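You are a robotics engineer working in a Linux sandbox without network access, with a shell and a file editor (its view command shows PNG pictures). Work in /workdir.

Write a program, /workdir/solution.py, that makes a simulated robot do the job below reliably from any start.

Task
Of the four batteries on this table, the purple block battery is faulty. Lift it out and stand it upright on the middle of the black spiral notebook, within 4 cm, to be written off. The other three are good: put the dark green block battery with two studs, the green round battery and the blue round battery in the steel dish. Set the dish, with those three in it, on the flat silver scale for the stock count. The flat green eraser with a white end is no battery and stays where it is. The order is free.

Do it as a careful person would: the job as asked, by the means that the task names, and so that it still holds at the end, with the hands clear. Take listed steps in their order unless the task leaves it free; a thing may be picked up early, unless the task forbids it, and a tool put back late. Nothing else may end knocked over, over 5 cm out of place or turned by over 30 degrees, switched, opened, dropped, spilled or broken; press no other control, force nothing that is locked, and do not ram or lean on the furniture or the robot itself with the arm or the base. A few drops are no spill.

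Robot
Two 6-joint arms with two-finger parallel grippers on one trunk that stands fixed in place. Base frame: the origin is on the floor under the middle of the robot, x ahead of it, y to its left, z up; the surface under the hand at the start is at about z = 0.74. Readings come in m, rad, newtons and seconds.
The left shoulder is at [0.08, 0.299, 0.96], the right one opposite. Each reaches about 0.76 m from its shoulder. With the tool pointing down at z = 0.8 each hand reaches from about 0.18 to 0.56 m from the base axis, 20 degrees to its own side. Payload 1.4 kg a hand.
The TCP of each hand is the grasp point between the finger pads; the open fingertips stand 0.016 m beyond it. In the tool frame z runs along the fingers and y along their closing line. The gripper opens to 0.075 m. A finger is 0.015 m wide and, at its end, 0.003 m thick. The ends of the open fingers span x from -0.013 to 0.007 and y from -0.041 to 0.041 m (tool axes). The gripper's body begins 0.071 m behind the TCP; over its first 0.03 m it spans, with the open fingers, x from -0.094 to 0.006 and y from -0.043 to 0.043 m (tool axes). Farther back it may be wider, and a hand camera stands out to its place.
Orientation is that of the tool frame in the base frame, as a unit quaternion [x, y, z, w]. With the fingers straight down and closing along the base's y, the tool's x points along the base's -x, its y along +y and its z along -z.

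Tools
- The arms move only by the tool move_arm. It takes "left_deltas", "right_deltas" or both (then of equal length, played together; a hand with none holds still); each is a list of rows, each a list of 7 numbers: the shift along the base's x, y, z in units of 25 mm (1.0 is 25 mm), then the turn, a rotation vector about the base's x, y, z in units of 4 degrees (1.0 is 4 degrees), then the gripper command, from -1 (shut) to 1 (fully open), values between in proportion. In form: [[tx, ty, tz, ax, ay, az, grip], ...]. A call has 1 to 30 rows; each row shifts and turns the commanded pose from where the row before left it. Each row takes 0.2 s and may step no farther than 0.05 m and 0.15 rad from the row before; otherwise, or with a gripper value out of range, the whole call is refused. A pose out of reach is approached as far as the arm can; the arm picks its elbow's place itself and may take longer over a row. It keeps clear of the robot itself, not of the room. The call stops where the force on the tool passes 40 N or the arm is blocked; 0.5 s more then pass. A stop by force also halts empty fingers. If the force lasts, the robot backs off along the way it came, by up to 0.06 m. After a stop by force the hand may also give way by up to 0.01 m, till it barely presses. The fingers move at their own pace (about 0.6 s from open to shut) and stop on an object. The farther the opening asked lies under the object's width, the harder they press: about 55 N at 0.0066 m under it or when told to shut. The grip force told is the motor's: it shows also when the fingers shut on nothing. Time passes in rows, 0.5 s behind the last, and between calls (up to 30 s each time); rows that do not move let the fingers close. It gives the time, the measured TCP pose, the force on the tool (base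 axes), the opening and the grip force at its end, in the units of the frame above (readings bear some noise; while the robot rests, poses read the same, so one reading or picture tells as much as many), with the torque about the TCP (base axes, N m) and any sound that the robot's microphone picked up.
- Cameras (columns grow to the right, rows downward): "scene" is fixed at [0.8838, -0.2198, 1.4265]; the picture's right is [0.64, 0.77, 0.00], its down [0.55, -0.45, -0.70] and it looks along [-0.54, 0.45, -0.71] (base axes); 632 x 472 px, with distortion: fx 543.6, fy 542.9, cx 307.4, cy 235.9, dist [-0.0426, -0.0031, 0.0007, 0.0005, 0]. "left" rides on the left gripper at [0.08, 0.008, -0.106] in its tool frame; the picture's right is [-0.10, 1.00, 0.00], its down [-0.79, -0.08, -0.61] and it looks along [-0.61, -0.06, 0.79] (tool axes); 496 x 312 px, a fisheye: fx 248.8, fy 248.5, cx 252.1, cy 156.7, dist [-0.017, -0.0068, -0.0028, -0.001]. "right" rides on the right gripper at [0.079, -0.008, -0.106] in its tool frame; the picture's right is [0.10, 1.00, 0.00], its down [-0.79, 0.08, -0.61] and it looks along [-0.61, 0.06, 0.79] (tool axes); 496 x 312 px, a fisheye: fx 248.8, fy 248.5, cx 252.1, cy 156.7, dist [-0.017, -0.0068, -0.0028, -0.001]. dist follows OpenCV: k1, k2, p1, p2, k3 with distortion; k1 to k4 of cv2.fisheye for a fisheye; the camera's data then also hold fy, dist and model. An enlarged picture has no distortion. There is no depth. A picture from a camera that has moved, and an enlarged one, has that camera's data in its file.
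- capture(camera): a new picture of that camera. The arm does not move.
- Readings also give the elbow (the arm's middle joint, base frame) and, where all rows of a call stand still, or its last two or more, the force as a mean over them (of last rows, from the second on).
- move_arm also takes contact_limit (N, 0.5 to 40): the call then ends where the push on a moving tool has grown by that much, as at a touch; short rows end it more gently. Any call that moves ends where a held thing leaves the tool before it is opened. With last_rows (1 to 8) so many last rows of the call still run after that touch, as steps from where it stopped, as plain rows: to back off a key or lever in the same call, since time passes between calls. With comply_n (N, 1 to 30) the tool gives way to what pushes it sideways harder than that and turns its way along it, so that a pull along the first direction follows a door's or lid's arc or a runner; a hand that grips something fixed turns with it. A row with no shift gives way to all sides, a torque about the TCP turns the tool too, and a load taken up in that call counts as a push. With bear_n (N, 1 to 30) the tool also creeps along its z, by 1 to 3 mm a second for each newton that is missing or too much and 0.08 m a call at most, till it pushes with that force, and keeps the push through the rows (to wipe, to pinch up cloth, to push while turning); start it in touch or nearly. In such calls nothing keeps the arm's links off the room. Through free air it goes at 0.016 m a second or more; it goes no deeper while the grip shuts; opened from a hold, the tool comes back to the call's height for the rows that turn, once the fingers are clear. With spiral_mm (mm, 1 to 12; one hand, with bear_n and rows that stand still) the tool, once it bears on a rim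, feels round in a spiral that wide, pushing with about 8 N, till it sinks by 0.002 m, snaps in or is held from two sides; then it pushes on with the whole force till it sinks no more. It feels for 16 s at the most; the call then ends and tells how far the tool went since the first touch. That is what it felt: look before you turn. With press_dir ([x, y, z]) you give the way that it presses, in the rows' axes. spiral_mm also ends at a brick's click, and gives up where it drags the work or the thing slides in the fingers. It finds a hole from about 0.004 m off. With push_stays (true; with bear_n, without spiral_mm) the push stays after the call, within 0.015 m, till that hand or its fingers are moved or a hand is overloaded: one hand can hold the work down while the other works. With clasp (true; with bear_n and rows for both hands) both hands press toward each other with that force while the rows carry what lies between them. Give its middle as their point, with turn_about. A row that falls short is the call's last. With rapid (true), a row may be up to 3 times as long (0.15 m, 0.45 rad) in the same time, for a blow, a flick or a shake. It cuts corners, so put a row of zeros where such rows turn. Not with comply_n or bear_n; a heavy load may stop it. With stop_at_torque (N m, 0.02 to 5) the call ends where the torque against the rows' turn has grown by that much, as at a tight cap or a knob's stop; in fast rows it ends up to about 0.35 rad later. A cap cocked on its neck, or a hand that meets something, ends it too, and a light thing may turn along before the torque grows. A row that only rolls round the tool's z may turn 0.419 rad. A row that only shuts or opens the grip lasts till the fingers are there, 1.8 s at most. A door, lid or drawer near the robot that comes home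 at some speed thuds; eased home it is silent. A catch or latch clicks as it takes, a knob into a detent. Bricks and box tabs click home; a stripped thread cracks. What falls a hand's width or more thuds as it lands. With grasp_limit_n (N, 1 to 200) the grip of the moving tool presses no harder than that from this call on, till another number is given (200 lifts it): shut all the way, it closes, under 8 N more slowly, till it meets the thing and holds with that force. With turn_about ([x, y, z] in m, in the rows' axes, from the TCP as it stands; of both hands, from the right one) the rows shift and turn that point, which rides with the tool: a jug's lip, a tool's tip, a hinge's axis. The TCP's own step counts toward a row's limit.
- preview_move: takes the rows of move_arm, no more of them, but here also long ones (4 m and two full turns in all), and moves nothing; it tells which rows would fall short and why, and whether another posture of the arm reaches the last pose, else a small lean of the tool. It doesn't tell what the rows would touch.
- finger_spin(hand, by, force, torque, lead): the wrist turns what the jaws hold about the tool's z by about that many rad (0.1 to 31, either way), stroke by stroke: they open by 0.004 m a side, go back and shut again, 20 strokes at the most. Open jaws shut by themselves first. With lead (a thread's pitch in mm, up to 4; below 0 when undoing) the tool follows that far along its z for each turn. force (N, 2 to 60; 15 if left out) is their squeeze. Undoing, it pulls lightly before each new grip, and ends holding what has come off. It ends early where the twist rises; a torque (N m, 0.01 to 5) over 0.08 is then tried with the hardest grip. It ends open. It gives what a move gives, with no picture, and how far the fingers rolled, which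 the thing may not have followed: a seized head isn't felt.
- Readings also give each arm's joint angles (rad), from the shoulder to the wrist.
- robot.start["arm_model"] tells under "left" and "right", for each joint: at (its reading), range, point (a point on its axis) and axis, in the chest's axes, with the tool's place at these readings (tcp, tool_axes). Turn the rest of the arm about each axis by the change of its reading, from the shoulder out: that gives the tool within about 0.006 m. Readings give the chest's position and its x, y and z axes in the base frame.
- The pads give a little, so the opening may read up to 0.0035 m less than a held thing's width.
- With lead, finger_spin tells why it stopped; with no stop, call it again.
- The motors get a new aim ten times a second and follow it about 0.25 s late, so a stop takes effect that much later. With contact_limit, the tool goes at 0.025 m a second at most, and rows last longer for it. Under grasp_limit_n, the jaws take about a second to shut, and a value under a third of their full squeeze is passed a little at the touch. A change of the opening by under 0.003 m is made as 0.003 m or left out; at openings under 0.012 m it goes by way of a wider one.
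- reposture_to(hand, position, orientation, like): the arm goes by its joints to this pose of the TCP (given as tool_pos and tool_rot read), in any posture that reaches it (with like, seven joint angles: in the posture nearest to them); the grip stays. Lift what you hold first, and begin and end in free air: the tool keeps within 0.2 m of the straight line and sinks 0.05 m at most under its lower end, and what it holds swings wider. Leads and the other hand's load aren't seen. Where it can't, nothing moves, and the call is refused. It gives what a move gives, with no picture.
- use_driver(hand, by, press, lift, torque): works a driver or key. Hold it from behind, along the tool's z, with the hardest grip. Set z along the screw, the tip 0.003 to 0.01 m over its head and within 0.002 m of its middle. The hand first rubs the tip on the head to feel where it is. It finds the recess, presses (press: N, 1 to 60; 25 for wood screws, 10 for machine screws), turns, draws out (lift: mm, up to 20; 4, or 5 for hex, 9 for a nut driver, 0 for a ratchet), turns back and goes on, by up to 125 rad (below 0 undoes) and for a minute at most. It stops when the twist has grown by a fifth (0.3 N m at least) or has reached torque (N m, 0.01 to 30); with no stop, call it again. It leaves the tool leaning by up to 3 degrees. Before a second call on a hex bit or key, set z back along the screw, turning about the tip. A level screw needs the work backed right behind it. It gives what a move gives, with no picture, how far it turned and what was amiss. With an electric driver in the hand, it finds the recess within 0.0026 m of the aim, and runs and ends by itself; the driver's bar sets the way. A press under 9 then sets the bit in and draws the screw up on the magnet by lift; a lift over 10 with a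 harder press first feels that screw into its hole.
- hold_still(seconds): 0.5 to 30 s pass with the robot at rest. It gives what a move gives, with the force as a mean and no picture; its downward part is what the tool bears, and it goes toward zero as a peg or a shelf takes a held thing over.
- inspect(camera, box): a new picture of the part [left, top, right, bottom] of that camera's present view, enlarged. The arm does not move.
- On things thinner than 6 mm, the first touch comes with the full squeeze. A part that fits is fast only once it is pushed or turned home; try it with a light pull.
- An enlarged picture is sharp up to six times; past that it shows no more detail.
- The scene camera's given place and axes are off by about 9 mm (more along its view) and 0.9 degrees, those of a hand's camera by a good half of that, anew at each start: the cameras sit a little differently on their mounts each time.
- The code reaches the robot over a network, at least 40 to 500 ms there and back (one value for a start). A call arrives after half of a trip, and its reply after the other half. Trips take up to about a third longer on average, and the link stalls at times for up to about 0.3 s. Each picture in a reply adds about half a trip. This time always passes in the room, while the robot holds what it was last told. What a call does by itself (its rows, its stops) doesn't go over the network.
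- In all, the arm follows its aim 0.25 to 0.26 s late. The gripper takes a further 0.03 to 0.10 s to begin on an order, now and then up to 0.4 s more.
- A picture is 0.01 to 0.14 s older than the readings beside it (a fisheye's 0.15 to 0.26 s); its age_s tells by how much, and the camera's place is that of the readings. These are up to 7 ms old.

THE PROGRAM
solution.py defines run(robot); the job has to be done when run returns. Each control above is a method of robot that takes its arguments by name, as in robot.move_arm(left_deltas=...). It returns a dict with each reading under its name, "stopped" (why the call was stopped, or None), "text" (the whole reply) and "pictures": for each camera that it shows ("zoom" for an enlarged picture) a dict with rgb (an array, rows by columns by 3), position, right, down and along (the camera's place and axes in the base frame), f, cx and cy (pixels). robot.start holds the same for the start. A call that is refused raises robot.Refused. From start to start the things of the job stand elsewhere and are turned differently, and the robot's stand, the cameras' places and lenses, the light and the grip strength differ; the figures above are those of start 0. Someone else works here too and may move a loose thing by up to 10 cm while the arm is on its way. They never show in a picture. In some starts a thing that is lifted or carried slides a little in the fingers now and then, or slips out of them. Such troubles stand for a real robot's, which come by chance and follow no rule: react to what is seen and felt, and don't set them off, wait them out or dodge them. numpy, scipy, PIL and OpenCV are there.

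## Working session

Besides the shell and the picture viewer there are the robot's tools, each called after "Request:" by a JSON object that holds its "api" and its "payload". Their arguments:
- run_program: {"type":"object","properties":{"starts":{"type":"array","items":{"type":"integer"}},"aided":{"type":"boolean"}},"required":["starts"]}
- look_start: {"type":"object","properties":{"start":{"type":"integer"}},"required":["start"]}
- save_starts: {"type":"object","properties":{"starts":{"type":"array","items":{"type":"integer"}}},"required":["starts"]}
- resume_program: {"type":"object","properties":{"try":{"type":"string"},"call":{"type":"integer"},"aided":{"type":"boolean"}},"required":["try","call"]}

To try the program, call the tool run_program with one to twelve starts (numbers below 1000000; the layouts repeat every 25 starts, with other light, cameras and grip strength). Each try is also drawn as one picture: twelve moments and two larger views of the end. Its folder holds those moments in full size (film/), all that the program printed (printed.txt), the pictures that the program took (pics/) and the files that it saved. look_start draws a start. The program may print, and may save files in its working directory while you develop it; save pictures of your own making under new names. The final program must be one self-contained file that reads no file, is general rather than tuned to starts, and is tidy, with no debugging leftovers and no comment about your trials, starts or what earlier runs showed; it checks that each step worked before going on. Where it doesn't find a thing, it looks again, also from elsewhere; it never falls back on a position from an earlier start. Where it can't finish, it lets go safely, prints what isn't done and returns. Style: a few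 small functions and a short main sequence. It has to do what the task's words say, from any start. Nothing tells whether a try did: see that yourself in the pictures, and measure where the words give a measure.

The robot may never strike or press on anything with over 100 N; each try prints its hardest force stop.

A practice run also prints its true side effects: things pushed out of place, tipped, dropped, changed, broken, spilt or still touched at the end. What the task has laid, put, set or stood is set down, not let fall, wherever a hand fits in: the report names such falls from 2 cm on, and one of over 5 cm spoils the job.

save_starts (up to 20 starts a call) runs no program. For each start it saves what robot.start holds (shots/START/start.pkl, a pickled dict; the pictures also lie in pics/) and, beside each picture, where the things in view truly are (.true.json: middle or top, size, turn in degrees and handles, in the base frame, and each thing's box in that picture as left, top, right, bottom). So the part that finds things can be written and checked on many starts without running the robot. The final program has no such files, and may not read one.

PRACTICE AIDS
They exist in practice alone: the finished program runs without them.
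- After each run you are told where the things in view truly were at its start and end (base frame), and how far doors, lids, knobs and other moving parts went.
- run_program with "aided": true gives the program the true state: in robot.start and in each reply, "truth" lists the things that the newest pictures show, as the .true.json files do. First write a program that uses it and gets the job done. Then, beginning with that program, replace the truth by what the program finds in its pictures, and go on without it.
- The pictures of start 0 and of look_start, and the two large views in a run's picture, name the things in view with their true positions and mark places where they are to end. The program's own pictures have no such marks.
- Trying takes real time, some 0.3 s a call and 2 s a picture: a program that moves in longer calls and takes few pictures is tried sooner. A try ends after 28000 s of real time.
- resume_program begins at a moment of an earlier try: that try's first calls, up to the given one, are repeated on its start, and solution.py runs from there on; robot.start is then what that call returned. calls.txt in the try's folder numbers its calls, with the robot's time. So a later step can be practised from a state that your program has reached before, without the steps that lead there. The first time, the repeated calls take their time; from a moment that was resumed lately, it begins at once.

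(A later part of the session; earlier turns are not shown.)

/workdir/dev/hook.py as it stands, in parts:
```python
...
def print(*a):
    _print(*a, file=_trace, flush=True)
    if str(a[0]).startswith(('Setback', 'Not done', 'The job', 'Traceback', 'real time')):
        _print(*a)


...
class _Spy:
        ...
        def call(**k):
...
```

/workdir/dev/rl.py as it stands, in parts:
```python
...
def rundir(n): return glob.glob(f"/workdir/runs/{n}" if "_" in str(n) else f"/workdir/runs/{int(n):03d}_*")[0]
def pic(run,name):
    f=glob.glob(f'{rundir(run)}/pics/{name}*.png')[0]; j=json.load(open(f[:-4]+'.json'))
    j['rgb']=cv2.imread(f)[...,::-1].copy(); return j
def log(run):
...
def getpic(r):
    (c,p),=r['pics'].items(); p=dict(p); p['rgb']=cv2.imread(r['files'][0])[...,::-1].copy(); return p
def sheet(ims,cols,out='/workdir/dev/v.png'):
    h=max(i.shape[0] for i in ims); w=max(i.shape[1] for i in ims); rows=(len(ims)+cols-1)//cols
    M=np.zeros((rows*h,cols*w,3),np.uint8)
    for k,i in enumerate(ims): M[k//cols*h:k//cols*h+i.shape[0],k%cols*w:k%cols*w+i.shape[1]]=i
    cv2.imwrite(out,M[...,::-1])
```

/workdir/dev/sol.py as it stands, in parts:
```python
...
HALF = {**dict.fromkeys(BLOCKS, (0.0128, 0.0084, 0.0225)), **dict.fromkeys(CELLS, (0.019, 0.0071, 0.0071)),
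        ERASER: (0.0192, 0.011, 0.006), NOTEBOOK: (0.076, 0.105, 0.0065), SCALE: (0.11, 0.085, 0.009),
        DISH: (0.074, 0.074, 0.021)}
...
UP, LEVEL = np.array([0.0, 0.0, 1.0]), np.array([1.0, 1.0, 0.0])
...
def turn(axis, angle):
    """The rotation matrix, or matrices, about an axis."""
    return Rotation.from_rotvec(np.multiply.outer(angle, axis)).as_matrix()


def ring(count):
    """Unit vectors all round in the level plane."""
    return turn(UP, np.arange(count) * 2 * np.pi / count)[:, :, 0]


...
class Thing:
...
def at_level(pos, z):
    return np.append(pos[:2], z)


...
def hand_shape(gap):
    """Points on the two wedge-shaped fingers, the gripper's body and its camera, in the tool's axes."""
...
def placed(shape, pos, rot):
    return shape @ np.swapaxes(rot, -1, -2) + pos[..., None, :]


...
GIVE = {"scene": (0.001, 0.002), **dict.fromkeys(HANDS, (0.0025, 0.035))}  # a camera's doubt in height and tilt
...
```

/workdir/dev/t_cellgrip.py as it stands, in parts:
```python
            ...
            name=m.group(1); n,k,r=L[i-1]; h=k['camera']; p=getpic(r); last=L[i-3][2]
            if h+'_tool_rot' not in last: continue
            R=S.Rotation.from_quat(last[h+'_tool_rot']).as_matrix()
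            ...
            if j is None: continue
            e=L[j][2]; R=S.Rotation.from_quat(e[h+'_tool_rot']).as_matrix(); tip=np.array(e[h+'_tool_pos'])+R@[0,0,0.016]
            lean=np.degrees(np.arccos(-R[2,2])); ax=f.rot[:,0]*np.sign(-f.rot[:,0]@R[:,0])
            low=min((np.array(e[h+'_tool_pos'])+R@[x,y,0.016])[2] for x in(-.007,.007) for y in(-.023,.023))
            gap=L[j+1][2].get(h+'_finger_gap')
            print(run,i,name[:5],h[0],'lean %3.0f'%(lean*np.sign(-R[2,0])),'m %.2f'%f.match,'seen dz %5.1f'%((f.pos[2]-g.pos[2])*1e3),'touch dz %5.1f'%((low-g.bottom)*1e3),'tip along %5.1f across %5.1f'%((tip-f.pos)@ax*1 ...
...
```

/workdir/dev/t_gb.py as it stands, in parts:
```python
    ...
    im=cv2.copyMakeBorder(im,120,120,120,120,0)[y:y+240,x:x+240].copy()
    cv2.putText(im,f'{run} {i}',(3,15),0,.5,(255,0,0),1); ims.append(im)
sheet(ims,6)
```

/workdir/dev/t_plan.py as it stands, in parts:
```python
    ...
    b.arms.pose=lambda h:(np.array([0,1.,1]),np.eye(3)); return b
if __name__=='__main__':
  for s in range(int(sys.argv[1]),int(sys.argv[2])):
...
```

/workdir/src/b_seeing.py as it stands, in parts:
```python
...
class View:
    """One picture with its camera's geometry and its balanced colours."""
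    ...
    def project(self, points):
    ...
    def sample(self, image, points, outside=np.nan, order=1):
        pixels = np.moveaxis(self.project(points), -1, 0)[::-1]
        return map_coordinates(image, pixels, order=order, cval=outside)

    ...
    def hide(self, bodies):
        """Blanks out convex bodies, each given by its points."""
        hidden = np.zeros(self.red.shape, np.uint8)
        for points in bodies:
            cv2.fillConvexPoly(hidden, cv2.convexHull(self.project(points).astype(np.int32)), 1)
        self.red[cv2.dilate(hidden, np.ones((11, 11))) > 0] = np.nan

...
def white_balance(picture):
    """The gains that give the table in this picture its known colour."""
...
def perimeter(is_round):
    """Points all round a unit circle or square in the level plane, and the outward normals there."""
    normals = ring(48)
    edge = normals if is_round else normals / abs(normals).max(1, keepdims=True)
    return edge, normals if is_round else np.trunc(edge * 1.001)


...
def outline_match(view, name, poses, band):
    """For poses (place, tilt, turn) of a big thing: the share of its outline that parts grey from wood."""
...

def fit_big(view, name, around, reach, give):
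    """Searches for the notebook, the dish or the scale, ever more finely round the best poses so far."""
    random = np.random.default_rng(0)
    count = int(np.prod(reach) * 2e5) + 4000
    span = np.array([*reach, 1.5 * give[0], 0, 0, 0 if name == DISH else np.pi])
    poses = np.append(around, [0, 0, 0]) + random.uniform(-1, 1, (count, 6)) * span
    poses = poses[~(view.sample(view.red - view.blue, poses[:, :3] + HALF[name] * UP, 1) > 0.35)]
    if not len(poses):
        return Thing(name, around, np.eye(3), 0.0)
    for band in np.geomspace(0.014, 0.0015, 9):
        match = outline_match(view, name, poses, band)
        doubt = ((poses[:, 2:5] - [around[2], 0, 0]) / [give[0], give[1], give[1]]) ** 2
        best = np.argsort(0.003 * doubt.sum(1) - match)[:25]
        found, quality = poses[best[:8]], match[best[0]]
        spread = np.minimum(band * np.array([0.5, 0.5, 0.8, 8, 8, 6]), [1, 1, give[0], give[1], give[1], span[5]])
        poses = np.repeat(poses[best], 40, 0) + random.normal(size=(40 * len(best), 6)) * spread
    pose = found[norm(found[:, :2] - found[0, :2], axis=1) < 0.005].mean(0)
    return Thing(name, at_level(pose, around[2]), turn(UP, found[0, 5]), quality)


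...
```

View /workdir/dev/v.png

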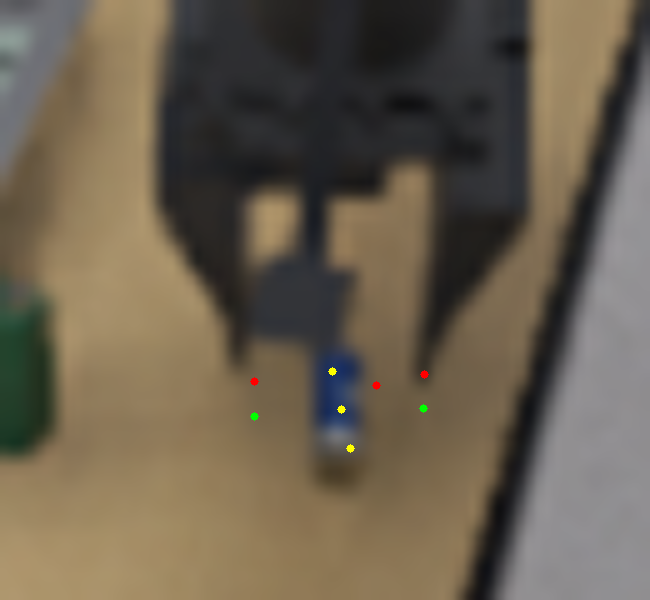

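```bash
cd /workdir; f=runs/015_start245/trace.txt; n=$(grep -n "did not close on the dish" $f | cut -d: -f1); sed -n "$((n-34)),${n}p" $f | grep -v -E "^      |seen by|inspect" | sed -e 's/ battery//g' | cut -c1-190; echo; sed -n "$n,\$p" $f | grep -E "^(PLAN|LINE|GRIPPED|SET|AIM|SURVEY)|^      dish" | cut -c1-190; echo; echo == 238;  f=runs/015_start238/trace.txt; n=$(grep -n "^GRIPPED dish" $f | cut -d: -f1); sed -n "$((n-14)),$((n+20))p" $f | grep -v -E "seen by|inspect" | sed -e 's/ battery//g' | cut -c1-190; grep "^PLAN dish" $f | tail -1
```

```text
LINE UP dish [0.5446 0.0242 0.761 ] yaw 0 m 0.67 offset [ 0.008  -0.0281  0.    ] mount [-0.0042  0.0008  0.0058]
  #214 r n=1 d=[-2.7  6.7  0. ] g=-0.33 -> t=387.3 [0.4914, -0.0097, 0.8129] F[-4.5, -3.1, 2.4] gap 0.0247  
  #215 r n=1 d=[1.6 2.1 0. ] g=-0.33 -> t=388.4 [0.4927, -0.0086, 0.8123] F[-4.8, -2.1, 1.1] gap 0.0247  
  #216 r n=6 d=[  0.3   1.  -28. ] g=-0.33 12-> t=390.4 [0.493, -0.0078, 0.8049] F[1.9, 0.2, 9.0] gap 0.0248  
  #217 r n=1 d=[0.  0.  9.1] g=-0.33 -> t=391.5 [0.4929, -0.0082, 0.8059] F[0.3, -1.5, 6.3] gap 0.0248  
  #218 r n=1 d=[0.1 0.4 8.1] g=-0.33 -> t=392.6 [0.4931, -0.0074, 0.8071] F[-0.3, -1.6, 4.1] gap 0.0247  
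  #219 r n=1 d=[-0.1 -0.2  6.9] g=-0.33 -> t=393.7 [0.4933, -0.0077, 0.8077] F[-4.7, -2.4, 0.3] gap 0.0247  
  #220 r n=1 d=[-0.3  0.1  6.3] g=-0.33 -> t=394.8 [0.4926, -0.0068, 0.8088] F[10.2, 3.3, -0.4] gap 0.0247  
  #221 capture {'camera': 'right'}
LINE UP dish [0.5446 0.0242 0.761 ] yaw 0 m 0.66 offset [ 0.0054 -0.0329  0.    ] mount [-0.0042  0.0008  0.0058]
  #225 r n=1 d=[3.1 3.9 0. ] g=-0.33 -> t=399.0 [0.497, -0.0017, 0.8163] F[6.8, 3.0, 0.0] gap 0.0247  
  #226 r n=6 d=[ -1.3  -1.2 -28. ] g=-0.33 12-> t=400.6 [0.4954, -0.003, 0.8038] F[-3.1, -0.8, -0.5] gap 0.0247 stopped in row 4 (right hand): limit 
  #227 r n=6 d=[  0.3   0.1 -28. ] g=-0.33 12-> t=402.7 [0.4989, 0.0004, 0.7922] F[-3.8, -1.9, 2.8] gap 0.0247  
  #228 r n=4 d=[ -3.2  -3.3 -18. ] g=-0.33 12-> t=404.4 [0.502, 0.0037, 0.7864] F[-0.7, 0.6, 5.9] gap 0.0246  
  #229 r n=4 d=[ -6.3  -6.6 -12.2] g=-0.33 12-> t=406.1 [0.4994, 0.0011, 0.7751] F[-5.2, -2.1, 5.8] gap 0.0246  
  #230 r n=2 d=[0. 0. 0.] g=-1.00 -> t=407.6 [0.4971, -0.0014, 0.7745] F[0.0, -0.2, 6.8] gap 0.0131  
  #231 r n=2 d=[0. 0. 0.] g=0.04 -> t=409.3 [0.5033, 0.0083, 0.7865] F[10.2, 6.5, 2.3] gap 0.0389  OUT OF REACH
  #232 r n=2 d=[ 0. -0. 25.] g=0.04 -> t=410.6 [0.4986, 0.0037, 0.7823] F[7.6, 4.9, 0.3] gap 0.0387  
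  #233 r n=3 d=[ 4.7  4.6 30. ] g=0.04 -> t=412.1 [0.4904, -0.0049, 0.8063] F[-2.8, -0.6, -0.1] gap 0.0391  
  #234 r n=4 d=[12.9 13.2 43.7] g=0.04 -> t=413.8 [0.5025, 0.0034, 0.8421] F[-6.3, -3.0, -2.1] gap 0.0391  
Setback: the fingers did not close on the dish

SURVEY offset {'left': array([0.011 , 0.0037, 0.    ]), 'right': array([ 0.0054, -0.0329,  0.    ])}
      dish [0.5446 0.0106 0.761 ] yaw 0 m 0.71
PLAN dish right pos [0.4705 0.0089 0.7741] z [ 0.24  0.21 -0.95] y [-0.97  0.   -0.24] gap 0.035 -> [ 0.4811 -0.1741  0.7921] z [ 0.28  0.14 -0.95] y [-0.94  0.25 -0.24] scale cost 0.8 0.7s
LINE UP dish [0.5446 0.0106 0.761 ] yaw 0 m 0.74 offset [ 0.015  -0.0322  0.    ] mount [-0.003   0.0012  0.0063]
PLAN dish right pos [0.4705 0.0089 0.7741] z [ 0.24  0.21 -0.95] y [-0.97  0.   -0.24] gap 0.035 -> [ 0.4811 -0.1741  0.7921] z [ 0.28  0.14 -0.95] y [-0.94  0.25 -0.24] scale cost 0.7 0.4s
LINE UP dish [0.5446 0.0106 0.761 ] yaw 0 m 0.60 offset [ 0.0168 -0.0431  0.    ] mount [-0.003   0.0012  0.0063]
GRIPPED dish err [ 0.0161 -0.0091  0.0101]
AIM scale [ 0.535  -0.1909  0.749 ] yaw -3 m 0.55 was [ 0.535  -0.1909  0.749 ] -> dish [ 0.553  -0.1917  0.779 ] yaw -15 m 1.00 offset [0.0093 0.0083 0.    ] held at [ 0.5547 -0.1919  0.837
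SET DOWN miss 0.0146 xy [0.0012 0.0006 0.0146]
SURVEY offset {'left': array([0.011 , 0.0037, 0.    ]), 'right': array([0.0093, 0.0083, 0.    ])}
      dish [ 0.5456 -0.2019  0.779 ] yaw 0 m 0.67

== 238
  #180 l n=3 d=[-15.4 -29.5   0. ] g=-0.07 -> t=310.1 [0.4464, 0.231, 0.8502] F[-3.8, -0.1, -0.8] gap 0.0349  
  #181 l n=6 d=[ -0.   -0.7 -28. ] g=-0.07 12-> t=312.1 [0.4478, 0.2285, 0.8284] F[2.6, 0.2, 0.9] gap 0.0349  
  #182 l n=3 d=[ -1.4   1.8 -14.4] g=-0.07 12-> t=313.6 [0.4459, 0.2295, 0.8158] F[-1.2, -0.3, 1.6] gap 0.0349  
  #183 capture {'camera': 'left'}
      blue round [0.416  0.1425 0.7611] yaw -43 m 0.95
      green round [0.4418 0.1822 0.7611] yaw -7 m 0.89
      green block [0.4495 0.1518 0.7765] yaw 129 m 0.59
LINE UP dish [0.441  0.1557 0.761 ] yaw 0 m 0.78 offset [-0.0073 -0.0022  0.    ] mount [-0.0025  0.0061 -0.0001]
  #185 l n=1 d=[2.3 2.5 0. ] g=-0.07 -> t=316.4 [0.4472, 0.2307, 0.8139] F[-2.1, -0.4, 0.6] gap 0.0349  
  #186 l n=6 d=[  1.    1.3 -28. ] g=-0.07 12-> t=318.4 [0.4516, 0.2319, 0.7885] F[0.9, 0.2, 1.6] gap 0.0349  
  #187 l n=3 d=[ -3.4   0.1 -14.3] g=-0.07 12-> t=319.8 [0.448, 0.2322, 0.7748] F[-3.8, 0.0, 2.0] gap 0.0349  
  #188 l n=2 d=[0. 0. 0.] g=-1.00 -> t=321.2 [0.4447, 0.2284, 0.7764] F[-3.7, 0.6, 1.9] gap 0.0047  
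GRIPPED dish err [-0.0035 -0.0036  0.0022]
  #189 l n=2 d=[-0.  0. 25.] g=-1.00 -> t=322.6 [0.4428, 0.23, 0.7839] F[5.8, -0.4, -6.2] gap 0.0043  
  #190 l n=3 d=[ 1.9 -1.6 30. ] g=-1.00 -> t=324.0 [0.443, 0.2353, 0.8101] F[0.1, -0.3, -3.4] gap 0.0104  
  #191 l n=2 d=[ 1.7 -6.9 22.3] g=-1.00 -> t=325.2 [0.4419, 0.2348, 0.828] F[0.7, -0.7, -5.7] gap 0.0040  
  #192 l n=15 d=[  -7.4 -214.7   11.1] g=-1.00 -> t=329.1 [0.4247, 0.0225, 0.8359] F[1.2, -1.0, -4.3] gap 0.0040  
  #193 l n=2 d=[ 9.8 -2.4  3.2] g=-1.00 -> t=330.3 [0.4344, 0.0201, 0.8429] F[0.5, -1.8, -3.0] gap 0.0040  
  #194 capture {'camera': 'scene'}
AIM scale [ 0.4616 -0.0343  0.749 ] yaw -0 m 0.60 was [ 0.4616 -0.0343  0.749 ] -> dish [ 0.4796 -0.0344  0.779 ] yaw 45 m 1.00 offset [-0.012  0.001  0.   ] held at [ 0.4795 -0.0345  0.8297
  #195 l n=4 d=[ 4.9 -3.2 -5.8] g=-1.00 -> t=333.1 [0.4374, 0.0183, 0.8355] F[-5.2, 2.6, -2.7] gap 0.0040  
  #196 l n=1 d=[ 1.9 -1.4  1.6] g=-1.00 -> t=334.1 [0.4401, 0.0173, 0.8367] F[-5.1, 0.7, -3.9] gap 0.0040  
  #197 l n=6 d=[ -0.8  -0.4 -28. ] g=-1.00 12-> t=336.2 [0.4428, 0.0148, 0.8147] F[-0.1, -0.8, -0.8] gap 0.0040  
  #198 l n=3 d=[ -3.5   2.1 -10.5] g=-1.00 12-> t=337.6 [0.4388, 0.0164, 0.8034] F[1.1, -0.9, -2.4] gap 0.0040  
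  #199 l n=12 d=[0. 0. 0.] g=-1.00 B-> t=340.8 [0.4448, 0.0127, 0.7964] F[-2.1, -0.1, 1.4] gap 0.0040  
  #200 l n=12 d=[0. 0. 0.] g=-1.00 B-> t=344.0 [0.4457, 0.011, 0.7942] F[-1.6, 0.4, 3.0] gap 0.0040  
  #201 l n=12 d=[0. 0. 0.] g=-1.00 B-> t=347.2 [0.4458, 0.0107, 0.7942] F[-1.6, 0.7, 1.0] gap 0.0040  
SET DOWN miss 0.0020 xy [ 0.0065 -0.0062  0.002 ]
  #202 l n=2 d=[0. 0. 0.] g=-0.20 -> t=349.3 [0.4458, 0.0115, 0.7941] F[0.2, 0.3, 0.4] gap 0.0299  OUT OF REACH
  #203 l n=2 d=[ 0. -0. 25.] g=-0.20 -> t=350.5 [0.4515, 0.0072, 0.8144] F[-3.3, 2.3, -0.2] gap 0.0299  
  #204 l n=3 d=[-5.7  4.3 30. ] g=-0.20 -> t=351.9 [0.4517, 0.0082, 0.8461] F[5.9, -2.4, -1.1] gap 0.0299  
  #205 l n=30 d=[-412.4  551.3   93.9] g=-0.20 -> t=358.9 [0.0356, 0.5573, 0.9371] F[-0.4, 6.5, 0.9] gap 0.0299  
  #206 capture {'camera': 'scene'}
PLAN dish left pos [0.441  0.2298 0.7742] z [-0.   -0.24 -0.97] y [ 0.    0.97 -0.24] gap 0.035 -> [0.4272 0.0179 0.7922] z [ 0.17 -0.17 -0.97] y [-0.69  0.69 -0.24] scale cost 0.5 0.5s
```

```bash
cd /workdir; for f in runs/01[245]*/trace.txt; do awk -v r=$(basename $(dirname $f)) '/^PLAN dish/{p=$0; n=0} /^LINE UP dish/{n++; m=$0; sub(/.* m /,"",m); sub(/ mount.*/,"",m); ms=ms" | "m} /^GRIPPED dish/{g=p; sub(/.*gap /,"",g); sub(/ .*/,"",g); z=p; sub(/^[^z]*z /,"",z); sub(/ y .*/,"",z); e=$0; sub(/.*err /,"",e); gsub(/offset|0\.    |  +/," ",ms); print r, "gap",g, z, "n="n, e, ms; ms=""}' $f; done | sed -E 's/ +/ /g; s/0\.0/.0/g' | cut -c1-210; cat dev/t_dish.py
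```

```text
012_start100 gap .035 [ 0.24 -0. -0.97] n=1 [ .0058 -.0007 .0018] | 0.74 [-.0037 -.0034 ] | 0.74 [-.0036 -.003 ]
012_start102 gap .035 [ 0.2 0.14 -0.97] n=1 [.0051 .0051 .003 ] | 0.81 [.0184 .0009 ] | 0.72 [.0207 .0007 ]
012_start103 gap .035 [ 0.12 0.29 -0.95] n=1 [-.0049 .0076 .0019] | 0.76 [-.0205 .0035 ] | 0.76 [-.0192 .0019 ]
012_start105 gap .035 [ 0.14 0.2 -0.97] n=1 [.0062 .0058 .0029] | 0.75 [ .0052 -.0001 ] | 0.76 [ .0031 -.0037 ]
012_start107 gap .035 [ 0.12 -0.29 -0.95] n=1 [-.0051 -.0058 .0016] | 0.79 [.0049 .0214 ] | 0.69 [.0019 .0139 ]
012_start108 gap .035 [ 0.23 -.07 -0.97] n=1 [.0051 .0012 .0008] | 0.61 [-.008 .0168 ] | 0.62 [-.0088 .012 ]
012_start110 gap .035 [ 0.14 0.2 -0.97] n=1 [.0029 .0035 .0012] | 0.77 [ .0229 -.0096 ] | 0.72 [ .0227 -.0106 ]
012_start113 gap .035 [ 0.14 0.2 -0.97] n=1 [.0034 .0042 .0007] | 0.77 [-.0199 -.0098 ] | 0.74 [-.0168 -.0096 ]
012_start118 gap .035 [ 0.14 0.2 -0.97] n=1 [.0003 .004 .0024] | 0.76 [-.0117 .0142 ] | 0.72 [-.0102 .0112 ]
012_start120 gap .035 [ 0.34 0.32 -0.89] n=1 [ .0123 -.0056 .014 ] | 0.70 [-.0021 -.0504 ] | 0.61 [-.0032 -.0564 ]
012_start121 gap .035 [ .07 0.23 -0.97] n=1 [.0014 .0038 .0009] | 0.80 [-.012 -.0115 ] | 0.71 [-.0147 -.0122 ]
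012_start123 gap .035 [ 0.27 0.16 -0.95] n=1 [.0013 .0044 .0008] | 0.75 [-.0112 -.0024 ] | 0.70 [-.0096 -.0059 ]
014_start201 gap .035 [ 0.2 0.14 -0.97] n=1 [.0054 .0058 .0036] | 0.73 [.0078 .0028 ] | 0.69 [.007 .0013 ]
014_start204 gap .035 [ 0.23 .07 -0.97] n=1 [.0043 .0014 .0012] | 0.69 [-.0199 .0224 ] | 0.74 [-.0168 .0212 ]
014_start206 gap .035 [ 0.31 .07 -0.95] n=1 [.0064 .0047 .0043] | 0.80 [ .0217 -.0156 ] | 0.75 [ .0229 -.0143 ]
014_start209 gap .025 [ 0.14 0.2 -0.97] n=1 [.0035 .0045 .0028] | 0.74 [ .0029 -.0108 ] | 0.68 [ .0005 -.0121 ]
014_start211 gap .035 [ 0.14 -0.2 -0.97] n=1 [ .0017 -.0042 .0029] | 0.76 [-.011 .0101 ] | 0.75 [-.0104 .0098 ]
014_start212 gap .035 [ 0.61 .01 -0.79] n=2 [.002 .0031 .0051] | 0.70 [-.0047 .0056 ] | 0.70 [-.0024 .0053 ] | 0.73 [-.001 .0035 ]
014_start214 gap .035 [ 0.2 0.14 -0.97] n=1 [ .0053 .0058 -.0001] | 0.83 [ .0017 -.004 ] | 0.75 [ .0043 -.0053 ]
014_start215 gap .035 [ 0.2 0.14 -0.97] n=1 [.0048 .0077 .0061] | 0.72 [-.0001 -.0131 ] | 0.67 [ .0053 -.0076 ]
014_start216 gap .035 [ 0.23 .07 -0.97] n=1 [.0053 .001 .0029] | 0.71 [-.0008 -.015 ] | 0.72 [ .0043 -.012 ]
014_start217 gap .035 [ 0.2 0.14 -0.97] n=1 [.0049 .0063 .0049] | 0.71 [-.0055 .0052 ] | 0.73 [-.0029 .0026 ]
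014_start219 gap .025 [ 0.24 0.21 -0.95] n=1 [.0055 .0015 .0029] | 0.70 [-.0053 .0054 ] | 0.56 [-.0059 .0064 ]
014_start222 gap .035 [ 0.31 -.07 -0.95] n=1 [ .0005 -.007 .0013] | 0.77 [ .0086 -.0219 ] | 0.69 [ .0093 -.0196 ]
015_start224 gap .025 [ 0.29 0.12 -0.95] n=1 [ .0034 -.0036 .0015] | 0.69 [-.006 .0084 ] | 0.67 [-.0059 .0072 ]
015_start225 gap .035 [ 0.24 -0. -0.97] n=1 [.0043 .0001 .0023] | 0.73 [-.0104 -.0195 ] | 0.72 [-.0121 -.0183 ]
015_start227 gap .035 [ 0.23 .07 -0.97] n=1 [.0067 .0011 .0026] | 0.75 [ .0061 -.032 ] | 0.70 [ .0051 -.0336 ]
015_start228 gap .035 [ 0.14 0.2 -0.97] n=1 [.0015 .0054 .0035] | 0.74 [-.0001 -.0091 ] | 0.74 [ .0015 -.0116 ]
015_start230 gap .035 [ 0.12 -0.29 -0.95] n=1 [-.0016 -.003 .0003] | 0.76 [.0072 .0024 ] | 0.69 [.0051 .0018 ]
015_start232 gap .035 [ 0.14 -0.2 -0.97] n=1 [-.0006 -.0019 .0052] | 0.76 [-.0102 -.0198 ] | 0.72 [-.0086 -.0214 ]
015_start233 gap .035 [ .07 -0.23 -0.97] n=1 [-.0002 -.0054 .0014] | 0.79 [-.03 -.0051 ] | 0.76 [-.0288 -.0064 ]
015_start235 gap .035 [ 0.23 .07 -0.97] n=1 [.0052 .0003 .0001] | 0.81 [-.0092 .0061 ] | 0.78 [-.0095 .0087 ]
015_start237 gap .035 [ 0.61 .01 -0.79] n=2 [.0022 .0039 .0021] | 0.72 [-.016 .0205 ] | 0.72 [-.0136 .0216 ] | 0.70 [-.0139 .0203 ]
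015_start238 gap .035 [-0. -0.24 -0.97] n=1 [-.0035 -.0036 .0022] | 0.81 [-.0054 -.0005 ] | 0.78 [-.0073 -.0022 ]
015_start243 gap .035 [ 0.23 .07 -0.97] n=1 [.0064 .0005 .0009] | 0.64 [ .0158 -.022 ] | 0.66 [ .0171 -.0166 ]
015_start245 gap .035 [ 0.24 0.21 -0.95] n=1 [ .0161 -.0091 .0101] | 0.73 [ .0057 -.0197 ] | 0.67 [ .008 -.0281 ] | 0.66 [ .0054 -.0329 ] | 0.74 [ .015 -.0322 ] | 0.60 [ .0168 -.0431 ]
from rl import *
import time
class Rb: pass
for run in sys.argv[1:]:
    L=log(run); g=S.white_balance(pic(run,'000_scene')); seen=set(); last=None
    for i,(n,k,r) in enumerate(L):
        if n=='move_arm': last=r
        if n!='capture' or k['camera']!='scene': continue
        T={t['name']:t for t in r['truth']}
        if 'steel parts dish' not in T or 'bench scale pan' not in T: continue
        d=T['steel parts dish']; c=np.array(d['centre']); sc=np.array(T['bench scale pan']['top'])-[.018,0,0]
        key=tuple((c*100).round())
        if key in seen or c[2]>.785: continue
        seen.add(key)
        v=S.View(getpic(r),g); found={}; t0=time.time(); S.Eyes.big_things(None,'scene',v,{},found)
        f=found.get(S.DISH); s=found.get(S.SCALE)
        print(run,i+1,'z',c[2],'dish',f and ((f.pos-c)[:2]*1e3).round(),f and round(f.match,2),'scale',s and ((s.pos-sc)[:2]*1e3).round(),s and round(s.match,2),'%.1fs'%(time.time()-t0))
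```

```bash
cd /workdir; f=runs/015_start245/trace.txt; n=$(grep -n "^GRIPPED dish" $f | cut -d: -f1); sed -n "$((n-22)),$((n+8))p" $f | grep -v -E "seen by|inspect" | sed -e 's/ battery//g' | cut -c1-150; grep -n -E "capture \{'camera': 'right" $f | tail -6; cd dev; python - <<'EOF'
from rl import *
import re
run='015_start245'; L=log(run)
idx=[i for i,(n,k,r) in enumerate(L) if n=='capture' and k['camera']=='right'][-5:]
print([i+1 for i in idx])
ims=[getpic(L[i][2])['rgb'] for i in idx]
sheet(ims,3)
EOF
```

```text
      green block [0.541  0.0029 0.7765] yaw 141 m 0.83
      blue round [0.5339 0.039  0.7611] yaw 174 m 0.73
      green round [ 0.5065 -0.0134  0.7611] yaw 134 m 0.70
LINE UP dish [0.5446 0.0106 0.761 ] yaw 0 m 0.74 offset [ 0.015  -0.0322  0.    ] mount [-0.003   0.0012  0.0063]
PLAN dish right pos [0.4705 0.0089 0.7741] z [ 0.24  0.21 -0.95] y [-0.97  0.   -0.24] gap 0.035 -> [ 0.4811 -0.1741  0.7921] z [ 0.28  0.14 -0.95] y 
  #245 r n=2 d=[16.7 20.2  0. ] g=-0.07 -> t=440.4 [0.4564, 0.0417, 0.8562] F[-6.2, -5.7, -0.9] gap 0.0350  
  #246 r n=6 d=[ -0.8  -0.6 -28. ] g=-0.07 12-> t=442.5 [0.4568, 0.0428, 0.8317] F[-7.2, -7.8, 0.9] gap 0.0350  
  #247 r n=4 d=[ -1.2  -1.7 -17.7] g=-0.07 12-> t=444.2 [0.4567, 0.0423, 0.8155] F[0.5, 0.4, 1.6] gap 0.0350  
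  #248 capture {'camera': 'right'}
      green block [0.5475 0.0014 0.7765] yaw 138 m 0.80
      green round [ 0.5111 -0.0158  0.7611] yaw 134 m 0.73
      blue round [0.5384 0.0372 0.7611] yaw 177 m 0.69
LINE UP dish [0.5446 0.0106 0.761 ] yaw 0 m 0.60 offset [ 0.0168 -0.0431  0.    ] mount [-0.003   0.0012  0.0063]
  #250 r n=1 d=[-3.   9.7  0. ] g=-0.07 -> t=447.1 [0.4516, 0.0498, 0.8106] F[-7.7, -7.8, 0.6] gap 0.0350  
  #251 r n=1 d=[2.1 2.2 0. ] g=-0.07 -> t=448.2 [0.4542, 0.0528, 0.8119] F[0.4, -0.5, 0.3] gap 0.0350  
  #252 r n=6 d=[ -0.5  -0.8 -28. ] g=-0.07 12-> t=450.3 [0.4546, 0.0528, 0.7869] F[1.0, 0.1, 1.5] gap 0.0350  
  #253 r n=3 d=[ -0.9  -0.8 -12.8] g=-0.07 12-> t=451.7 [0.455, 0.0534, 0.7767] F[-0.2, -0.4, 3.4] gap 0.0350  
  #254 r n=2 d=[0. 0. 0.] g=-1.00 -> t=453.2 [0.4698, 0.0429, 0.7842] F[-2.5, -3.7, 3.9] gap 0.0039  
GRIPPED dish err [ 0.0161 -0.0091  0.0101]
  #255 r n=2 d=[ 0.  0. 25.] g=-1.00 -> t=454.6 [0.4659, 0.0435, 0.7891] F[-0.3, -3.4, -2.1] gap 0.0038  
  #256 r n=3 d=[ 3.9 -0.6 30. ] g=-1.00 -> t=456.1 [0.45, 0.0416, 0.7987] F[7.5, 7.0, -5.2] gap 0.0038  
  #257 r n=3 d=[19.8  1.3 34.2] g=-1.00 -> t=457.6 [0.4585, 0.0437, 0.8214] F[1.0, -0.4, -6.6] gap 0.0036  
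  #258 r n=2 d=[11.3 -0.8 11.5] g=-1.00 -> t=458.9 [0.4693, 0.0436, 0.8347] F[-5.5, -5.2, -5.7] gap 0.0038  
  #259 r n=12 d=[  -5.  -174.6    4.7] g=-1.00 -> t=462.2 [0.466, -0.1243, 0.8486] F[7.4, 5.0, -4.5] gap 0.0038  
  #260 r n=1 d=[-1.7 -6.7  0. ] g=-1.00 -> t=463.3 [0.4659, -0.1312, 0.8501] F[6.2, 3.7, -4.8] gap 0.0038  
  #261 capture {'camera': 'scene'}
AIM scale [ 0.535  -0.1909  0.749 ] yaw -3 m 0.55 was [ 0.535  -0.1909  0.749 ] -> dish [ 0.553  -0.1917  0.779 ] yaw -15 m 1.00 offset [0.0093 0.0083
373:  #204 capture {'camera': 'right'}
385:  #210 capture {'camera': 'right'}
401:  #221 capture {'camera': 'right'}
444:  #243 capture {'camera': 'right'}
455:  #248 capture {'camera': 'right'}
[204, 210, 221, 243, 248]
```

View /workdir/dev/v.png

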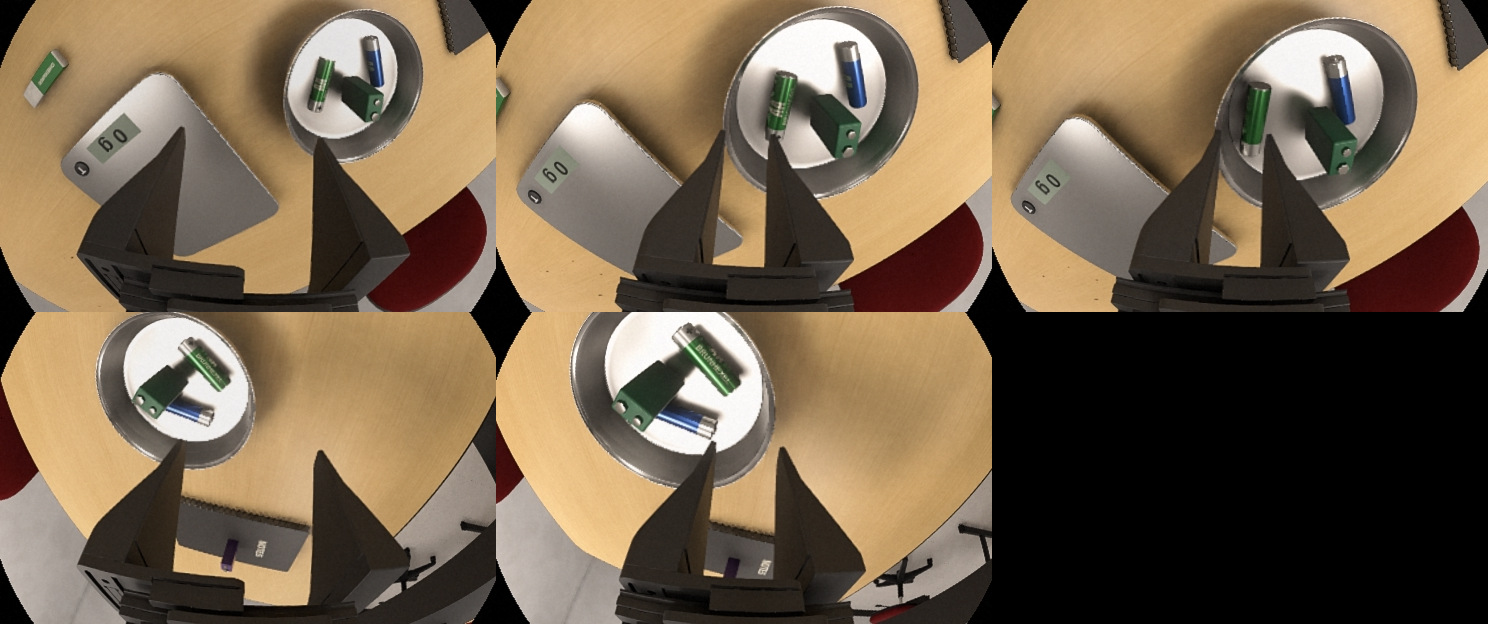

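```bash
cd /workdir/dev; cat > t_rim.py <<'EOF'
"""t_rim.py run call...: the dish's fit in a hand's picture."""
from rl import *
import re,inspect
src=inspect.getsource(S.fit_big).replace('def fit_big','def fit_pose').replace('return Thing(name, at_level(pose, around[2]), turn(UP, found[0, 5]), quality)','return pose, quality'); exec(src,S.__dict__)
vec=lambda s:np.array(s.split(),float)
def views(run):
    L=log(run); gains={c:S.white_balance(pic(run,'000_'+c)) for c in('left','right')}
    for line in open(rundir(run)+'/trace.txt'):
        m=re.match(r'  #(\d+) capture',line)
        if m: i=int(m.group(1))
        m=re.match(r'LINE UP dish \[(.*?)\].*offset \[(.*?)\] mount \[(.*?)\]',line)
        if m:
            n,k,r=L[i-1]; h=k['camera']; p=getpic(r); last=L[i-2][2]; R=S.Rotation.from_quat(last[h+'_tool_rot']).as_matrix()
            v=S.View(p,gains[h],R@vec(m.group(3))); pos=np.array(last[h+'_tool_pos'])
            sh=S.hand_shape(last[h+'_finger_gap'])[:66]; parts=[np.vstack([half,half*[1,0,1]+[0,side*last[h+'_finger_gap']/2,0]]) for side in(-1,1) for half in[sh[sh[:,1]*side>0]]]+[sh[sh[:,2]<-0.045]]
            v.hide([S.placed(q,pos,R) for q in parts])
            yield i,h,p,v,vec(m.group(1))-vec(m.group(2)),pos,R,L
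if __name__=='__main__':
  ims=[]
  for run in sys.argv[1:]:
    for i,h,p,v,c,pos,R,L in views(run):
        im=cv2.resize(p['rgb'],None,fx=2,fy=2,interpolation=cv2.INTER_CUBIC)
        for give,col in((S.GIVE[h],(255,0,0)),((0.012,0.06),(0,0,255))):
            pose,q=S.fit_pose(v,S.DISH,c,S.NEARBY,give); print(run,i,give,(pose-np.r_[c,0,0,0]).round(4),round(q,2))
            pts=(S.ring(60)+S.UP)*S.HALF[S.DISH]@S.Rotation.from_rotvec(pose[3:]*S.LEVEL).as_matrix().T+pose[:3]
            for u in v.project(pts): cv2.circle(im,tuple(((u+.5)*2).astype(int).tolist()),2,col,-1)
        u=v.project(c).astype(int)*2; x=np.clip(u[0]-250,0,992-500); im=im[:460,x:x+500].copy(); cv2.putText(im,f'{run} {i}',(3,15),0,.5,(255,0,0),1); ims.append(im)
  sheet(ims,3)
EOF
python t_rim.py 015_start245 012_start120
```

```text
015_start245 204 (0.0025, 0.035) [-0.0005 -0.0005  0.0059  0.0476 -0.0753  0.    ] 0.73
015_start245 204 (0.012, 0.06) [-0.0037 -0.0035  0.0144  0.045  -0.0862  0.    ] 0.77
015_start245 210 (0.0025, 0.035) [ 0.0065  0.004   0.0052 -0.0695 -0.0854  0.    ] 0.57
015_start245 210 (0.012, 0.06) [-0.0053 -0.0089  0.0125  0.0429 -0.0806  0.    ] 0.69
015_start245 221 (0.0025, 0.035) [ 0.0001 -0.     -0.002   0.0656 -0.1258  0.    ] 0.66
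015_start245 221 (0.012, 0.06) [ 0.0013  0.0004 -0.0032  0.0692 -0.168   0.    ] 0.68
015_start245 243 (0.0025, 0.035) [-0.001  -0.0004  0.0075  0.0332 -0.0775  0.    ] 0.74
015_start245 243 (0.012, 0.06) [-0.0016 -0.0011  0.0126  0.0465 -0.084   0.    ] 0.75
015_start245 248 (0.0025, 0.035) [ 0.0232  0.0047 -0.      0.0292  0.0206  0.    ] 0.5
015_start245 248 (0.012, 0.06) [-0.0005 -0.0047  0.0099 -0.0321 -0.078   0.    ] 0.63
012_start120 231 (0.0025, 0.035) [ 0.0008  0.0002  0.0076  0.0491 -0.0556  0.    ] 0.69
012_start120 231 (0.012, 0.06) [-0.0025 -0.0034  0.0142 -0.0093 -0.0732  0.    ] 0.7
012_start120 236 (0.0025, 0.035) [ 0.0023 -0.0059  0.0049  0.0232  0.0011  0.    ] 0.55
012_start120 236 (0.012, 0.06) [-0.004  -0.0079  0.0064 -0.0439 -0.1101  0.    ] 0.64
```

View /workdir/dev/v.png

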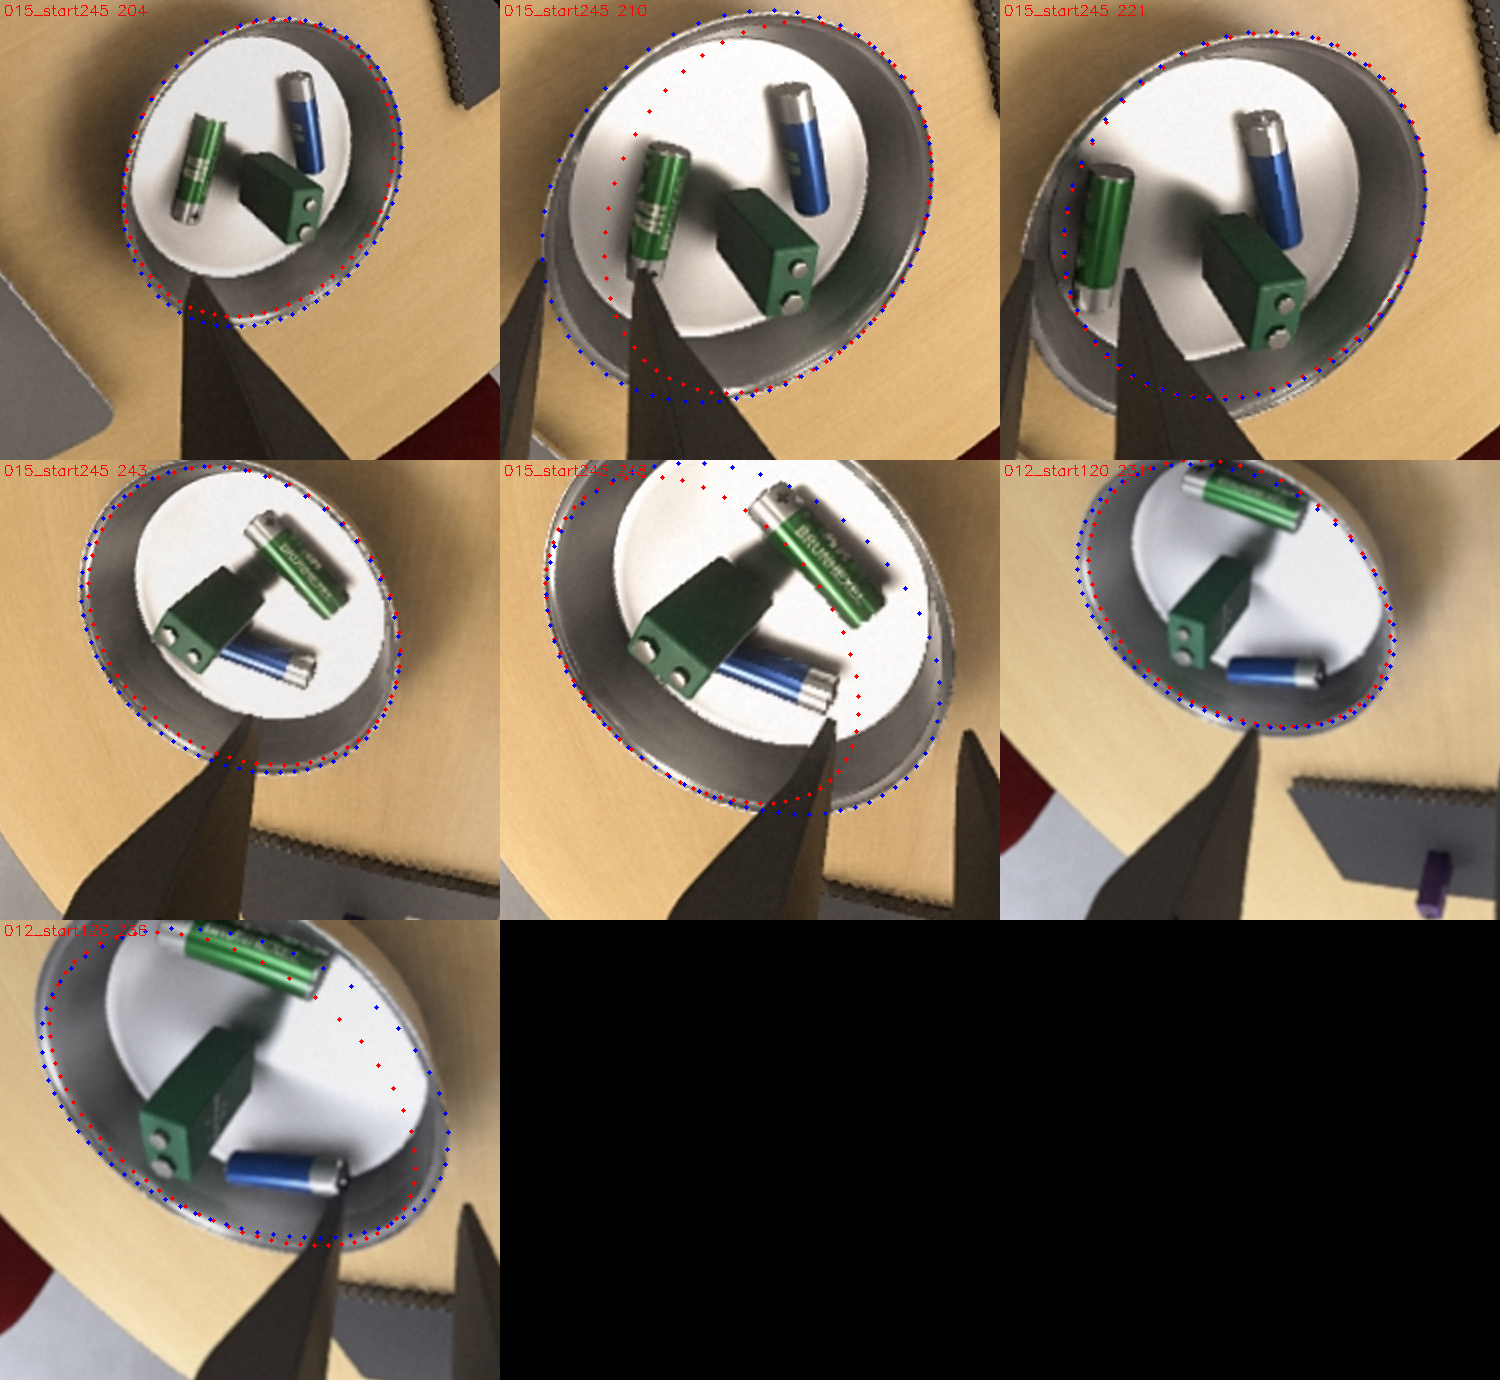

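```bash
cd /workdir/dev; cat > t_rim2.py <<'EOF'
"""Reference fits of the dish in the hands' pictures (heavy search), saved for tests."""
from t_rim import *
from multiprocessing import Pool
def heavy(v,c):
    rnd=np.random.default_rng(1); P=np.r_[c,0,0,0]+rnd.uniform(-1,1,(6000,6))*[.03,.03,.025,.12,.12,0]
    edge,nor=S.perimeter(True); half=np.array(S.HALF[S.DISH]); grey=np.clip((0.44-v.red+v.blue)/0.24,0,1)
    def score(P,band):
        rot=S.Rotation.from_rotvec(P[:,3:]*S.LEVEL).as_matrix()
        rd=lambda o:v.sample(grey,((edge+S.UP)*half+o*nor)@rot.transpose(0,2,1)+P[:,None,:3])
        return np.nan_to_num(rd(-band)*(1-rd(band))).mean(1)
    for band in np.geomspace(.008,.001,14):
        m=score(P,band)+S.outline_match(v,S.DISH,P,band)*.5-0.003*(((P[:,2:5]-[c[2],0,0])/[.012,.06,.06])**2).sum(1); b=np.argsort(-m)[:60]; best=P[b[:10]].mean(0)
        P=np.repeat(P[b],40,0)+rnd.normal(size=(2400,6))*band*np.array([.6,.6,.8,6,6,0])
    return best,score(best[None],.0015)[0]
def job(run):
    return [(run,i,*heavy(v,c)) for i,h,p,v,c,pos,R,L in views(run)]
if __name__=='__main__':
    runs=[r.split('/')[-1] for r in sorted(glob.glob('/workdir/runs/01[2-5]*'))]
    ref={(r,i):(p,q) for x in Pool(2).map(job,runs) for r,i,p,q in x}
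    pickle.dump(ref,open('rim_ref.pkl','wb')); print(len(ref))
    a=np.array([np.r_[p[2]-0.761,p[3:5],q] for p,q in ref.values()]); print(np.percentile(a,[0,5,25,50,75,95,100],axis=0).round(3))
EOF
time OMP_NUM_THREADS=1 python t_rim2.py
```

```text
97
[[-0.01  -0.066 -0.084  0.502]
 [-0.007 -0.045 -0.061  0.554]
 [-0.002 -0.021 -0.019  0.635]
 [ 0.001 -0.002 -0.005  0.68 ]
 [ 0.006  0.017  0.029  0.712]
 [ 0.014  0.067  0.06   0.749]
 [ 0.017  0.078  0.072  0.772]]
real	1m24.746s
user	2m27.067s
sys	0m15.746s
```

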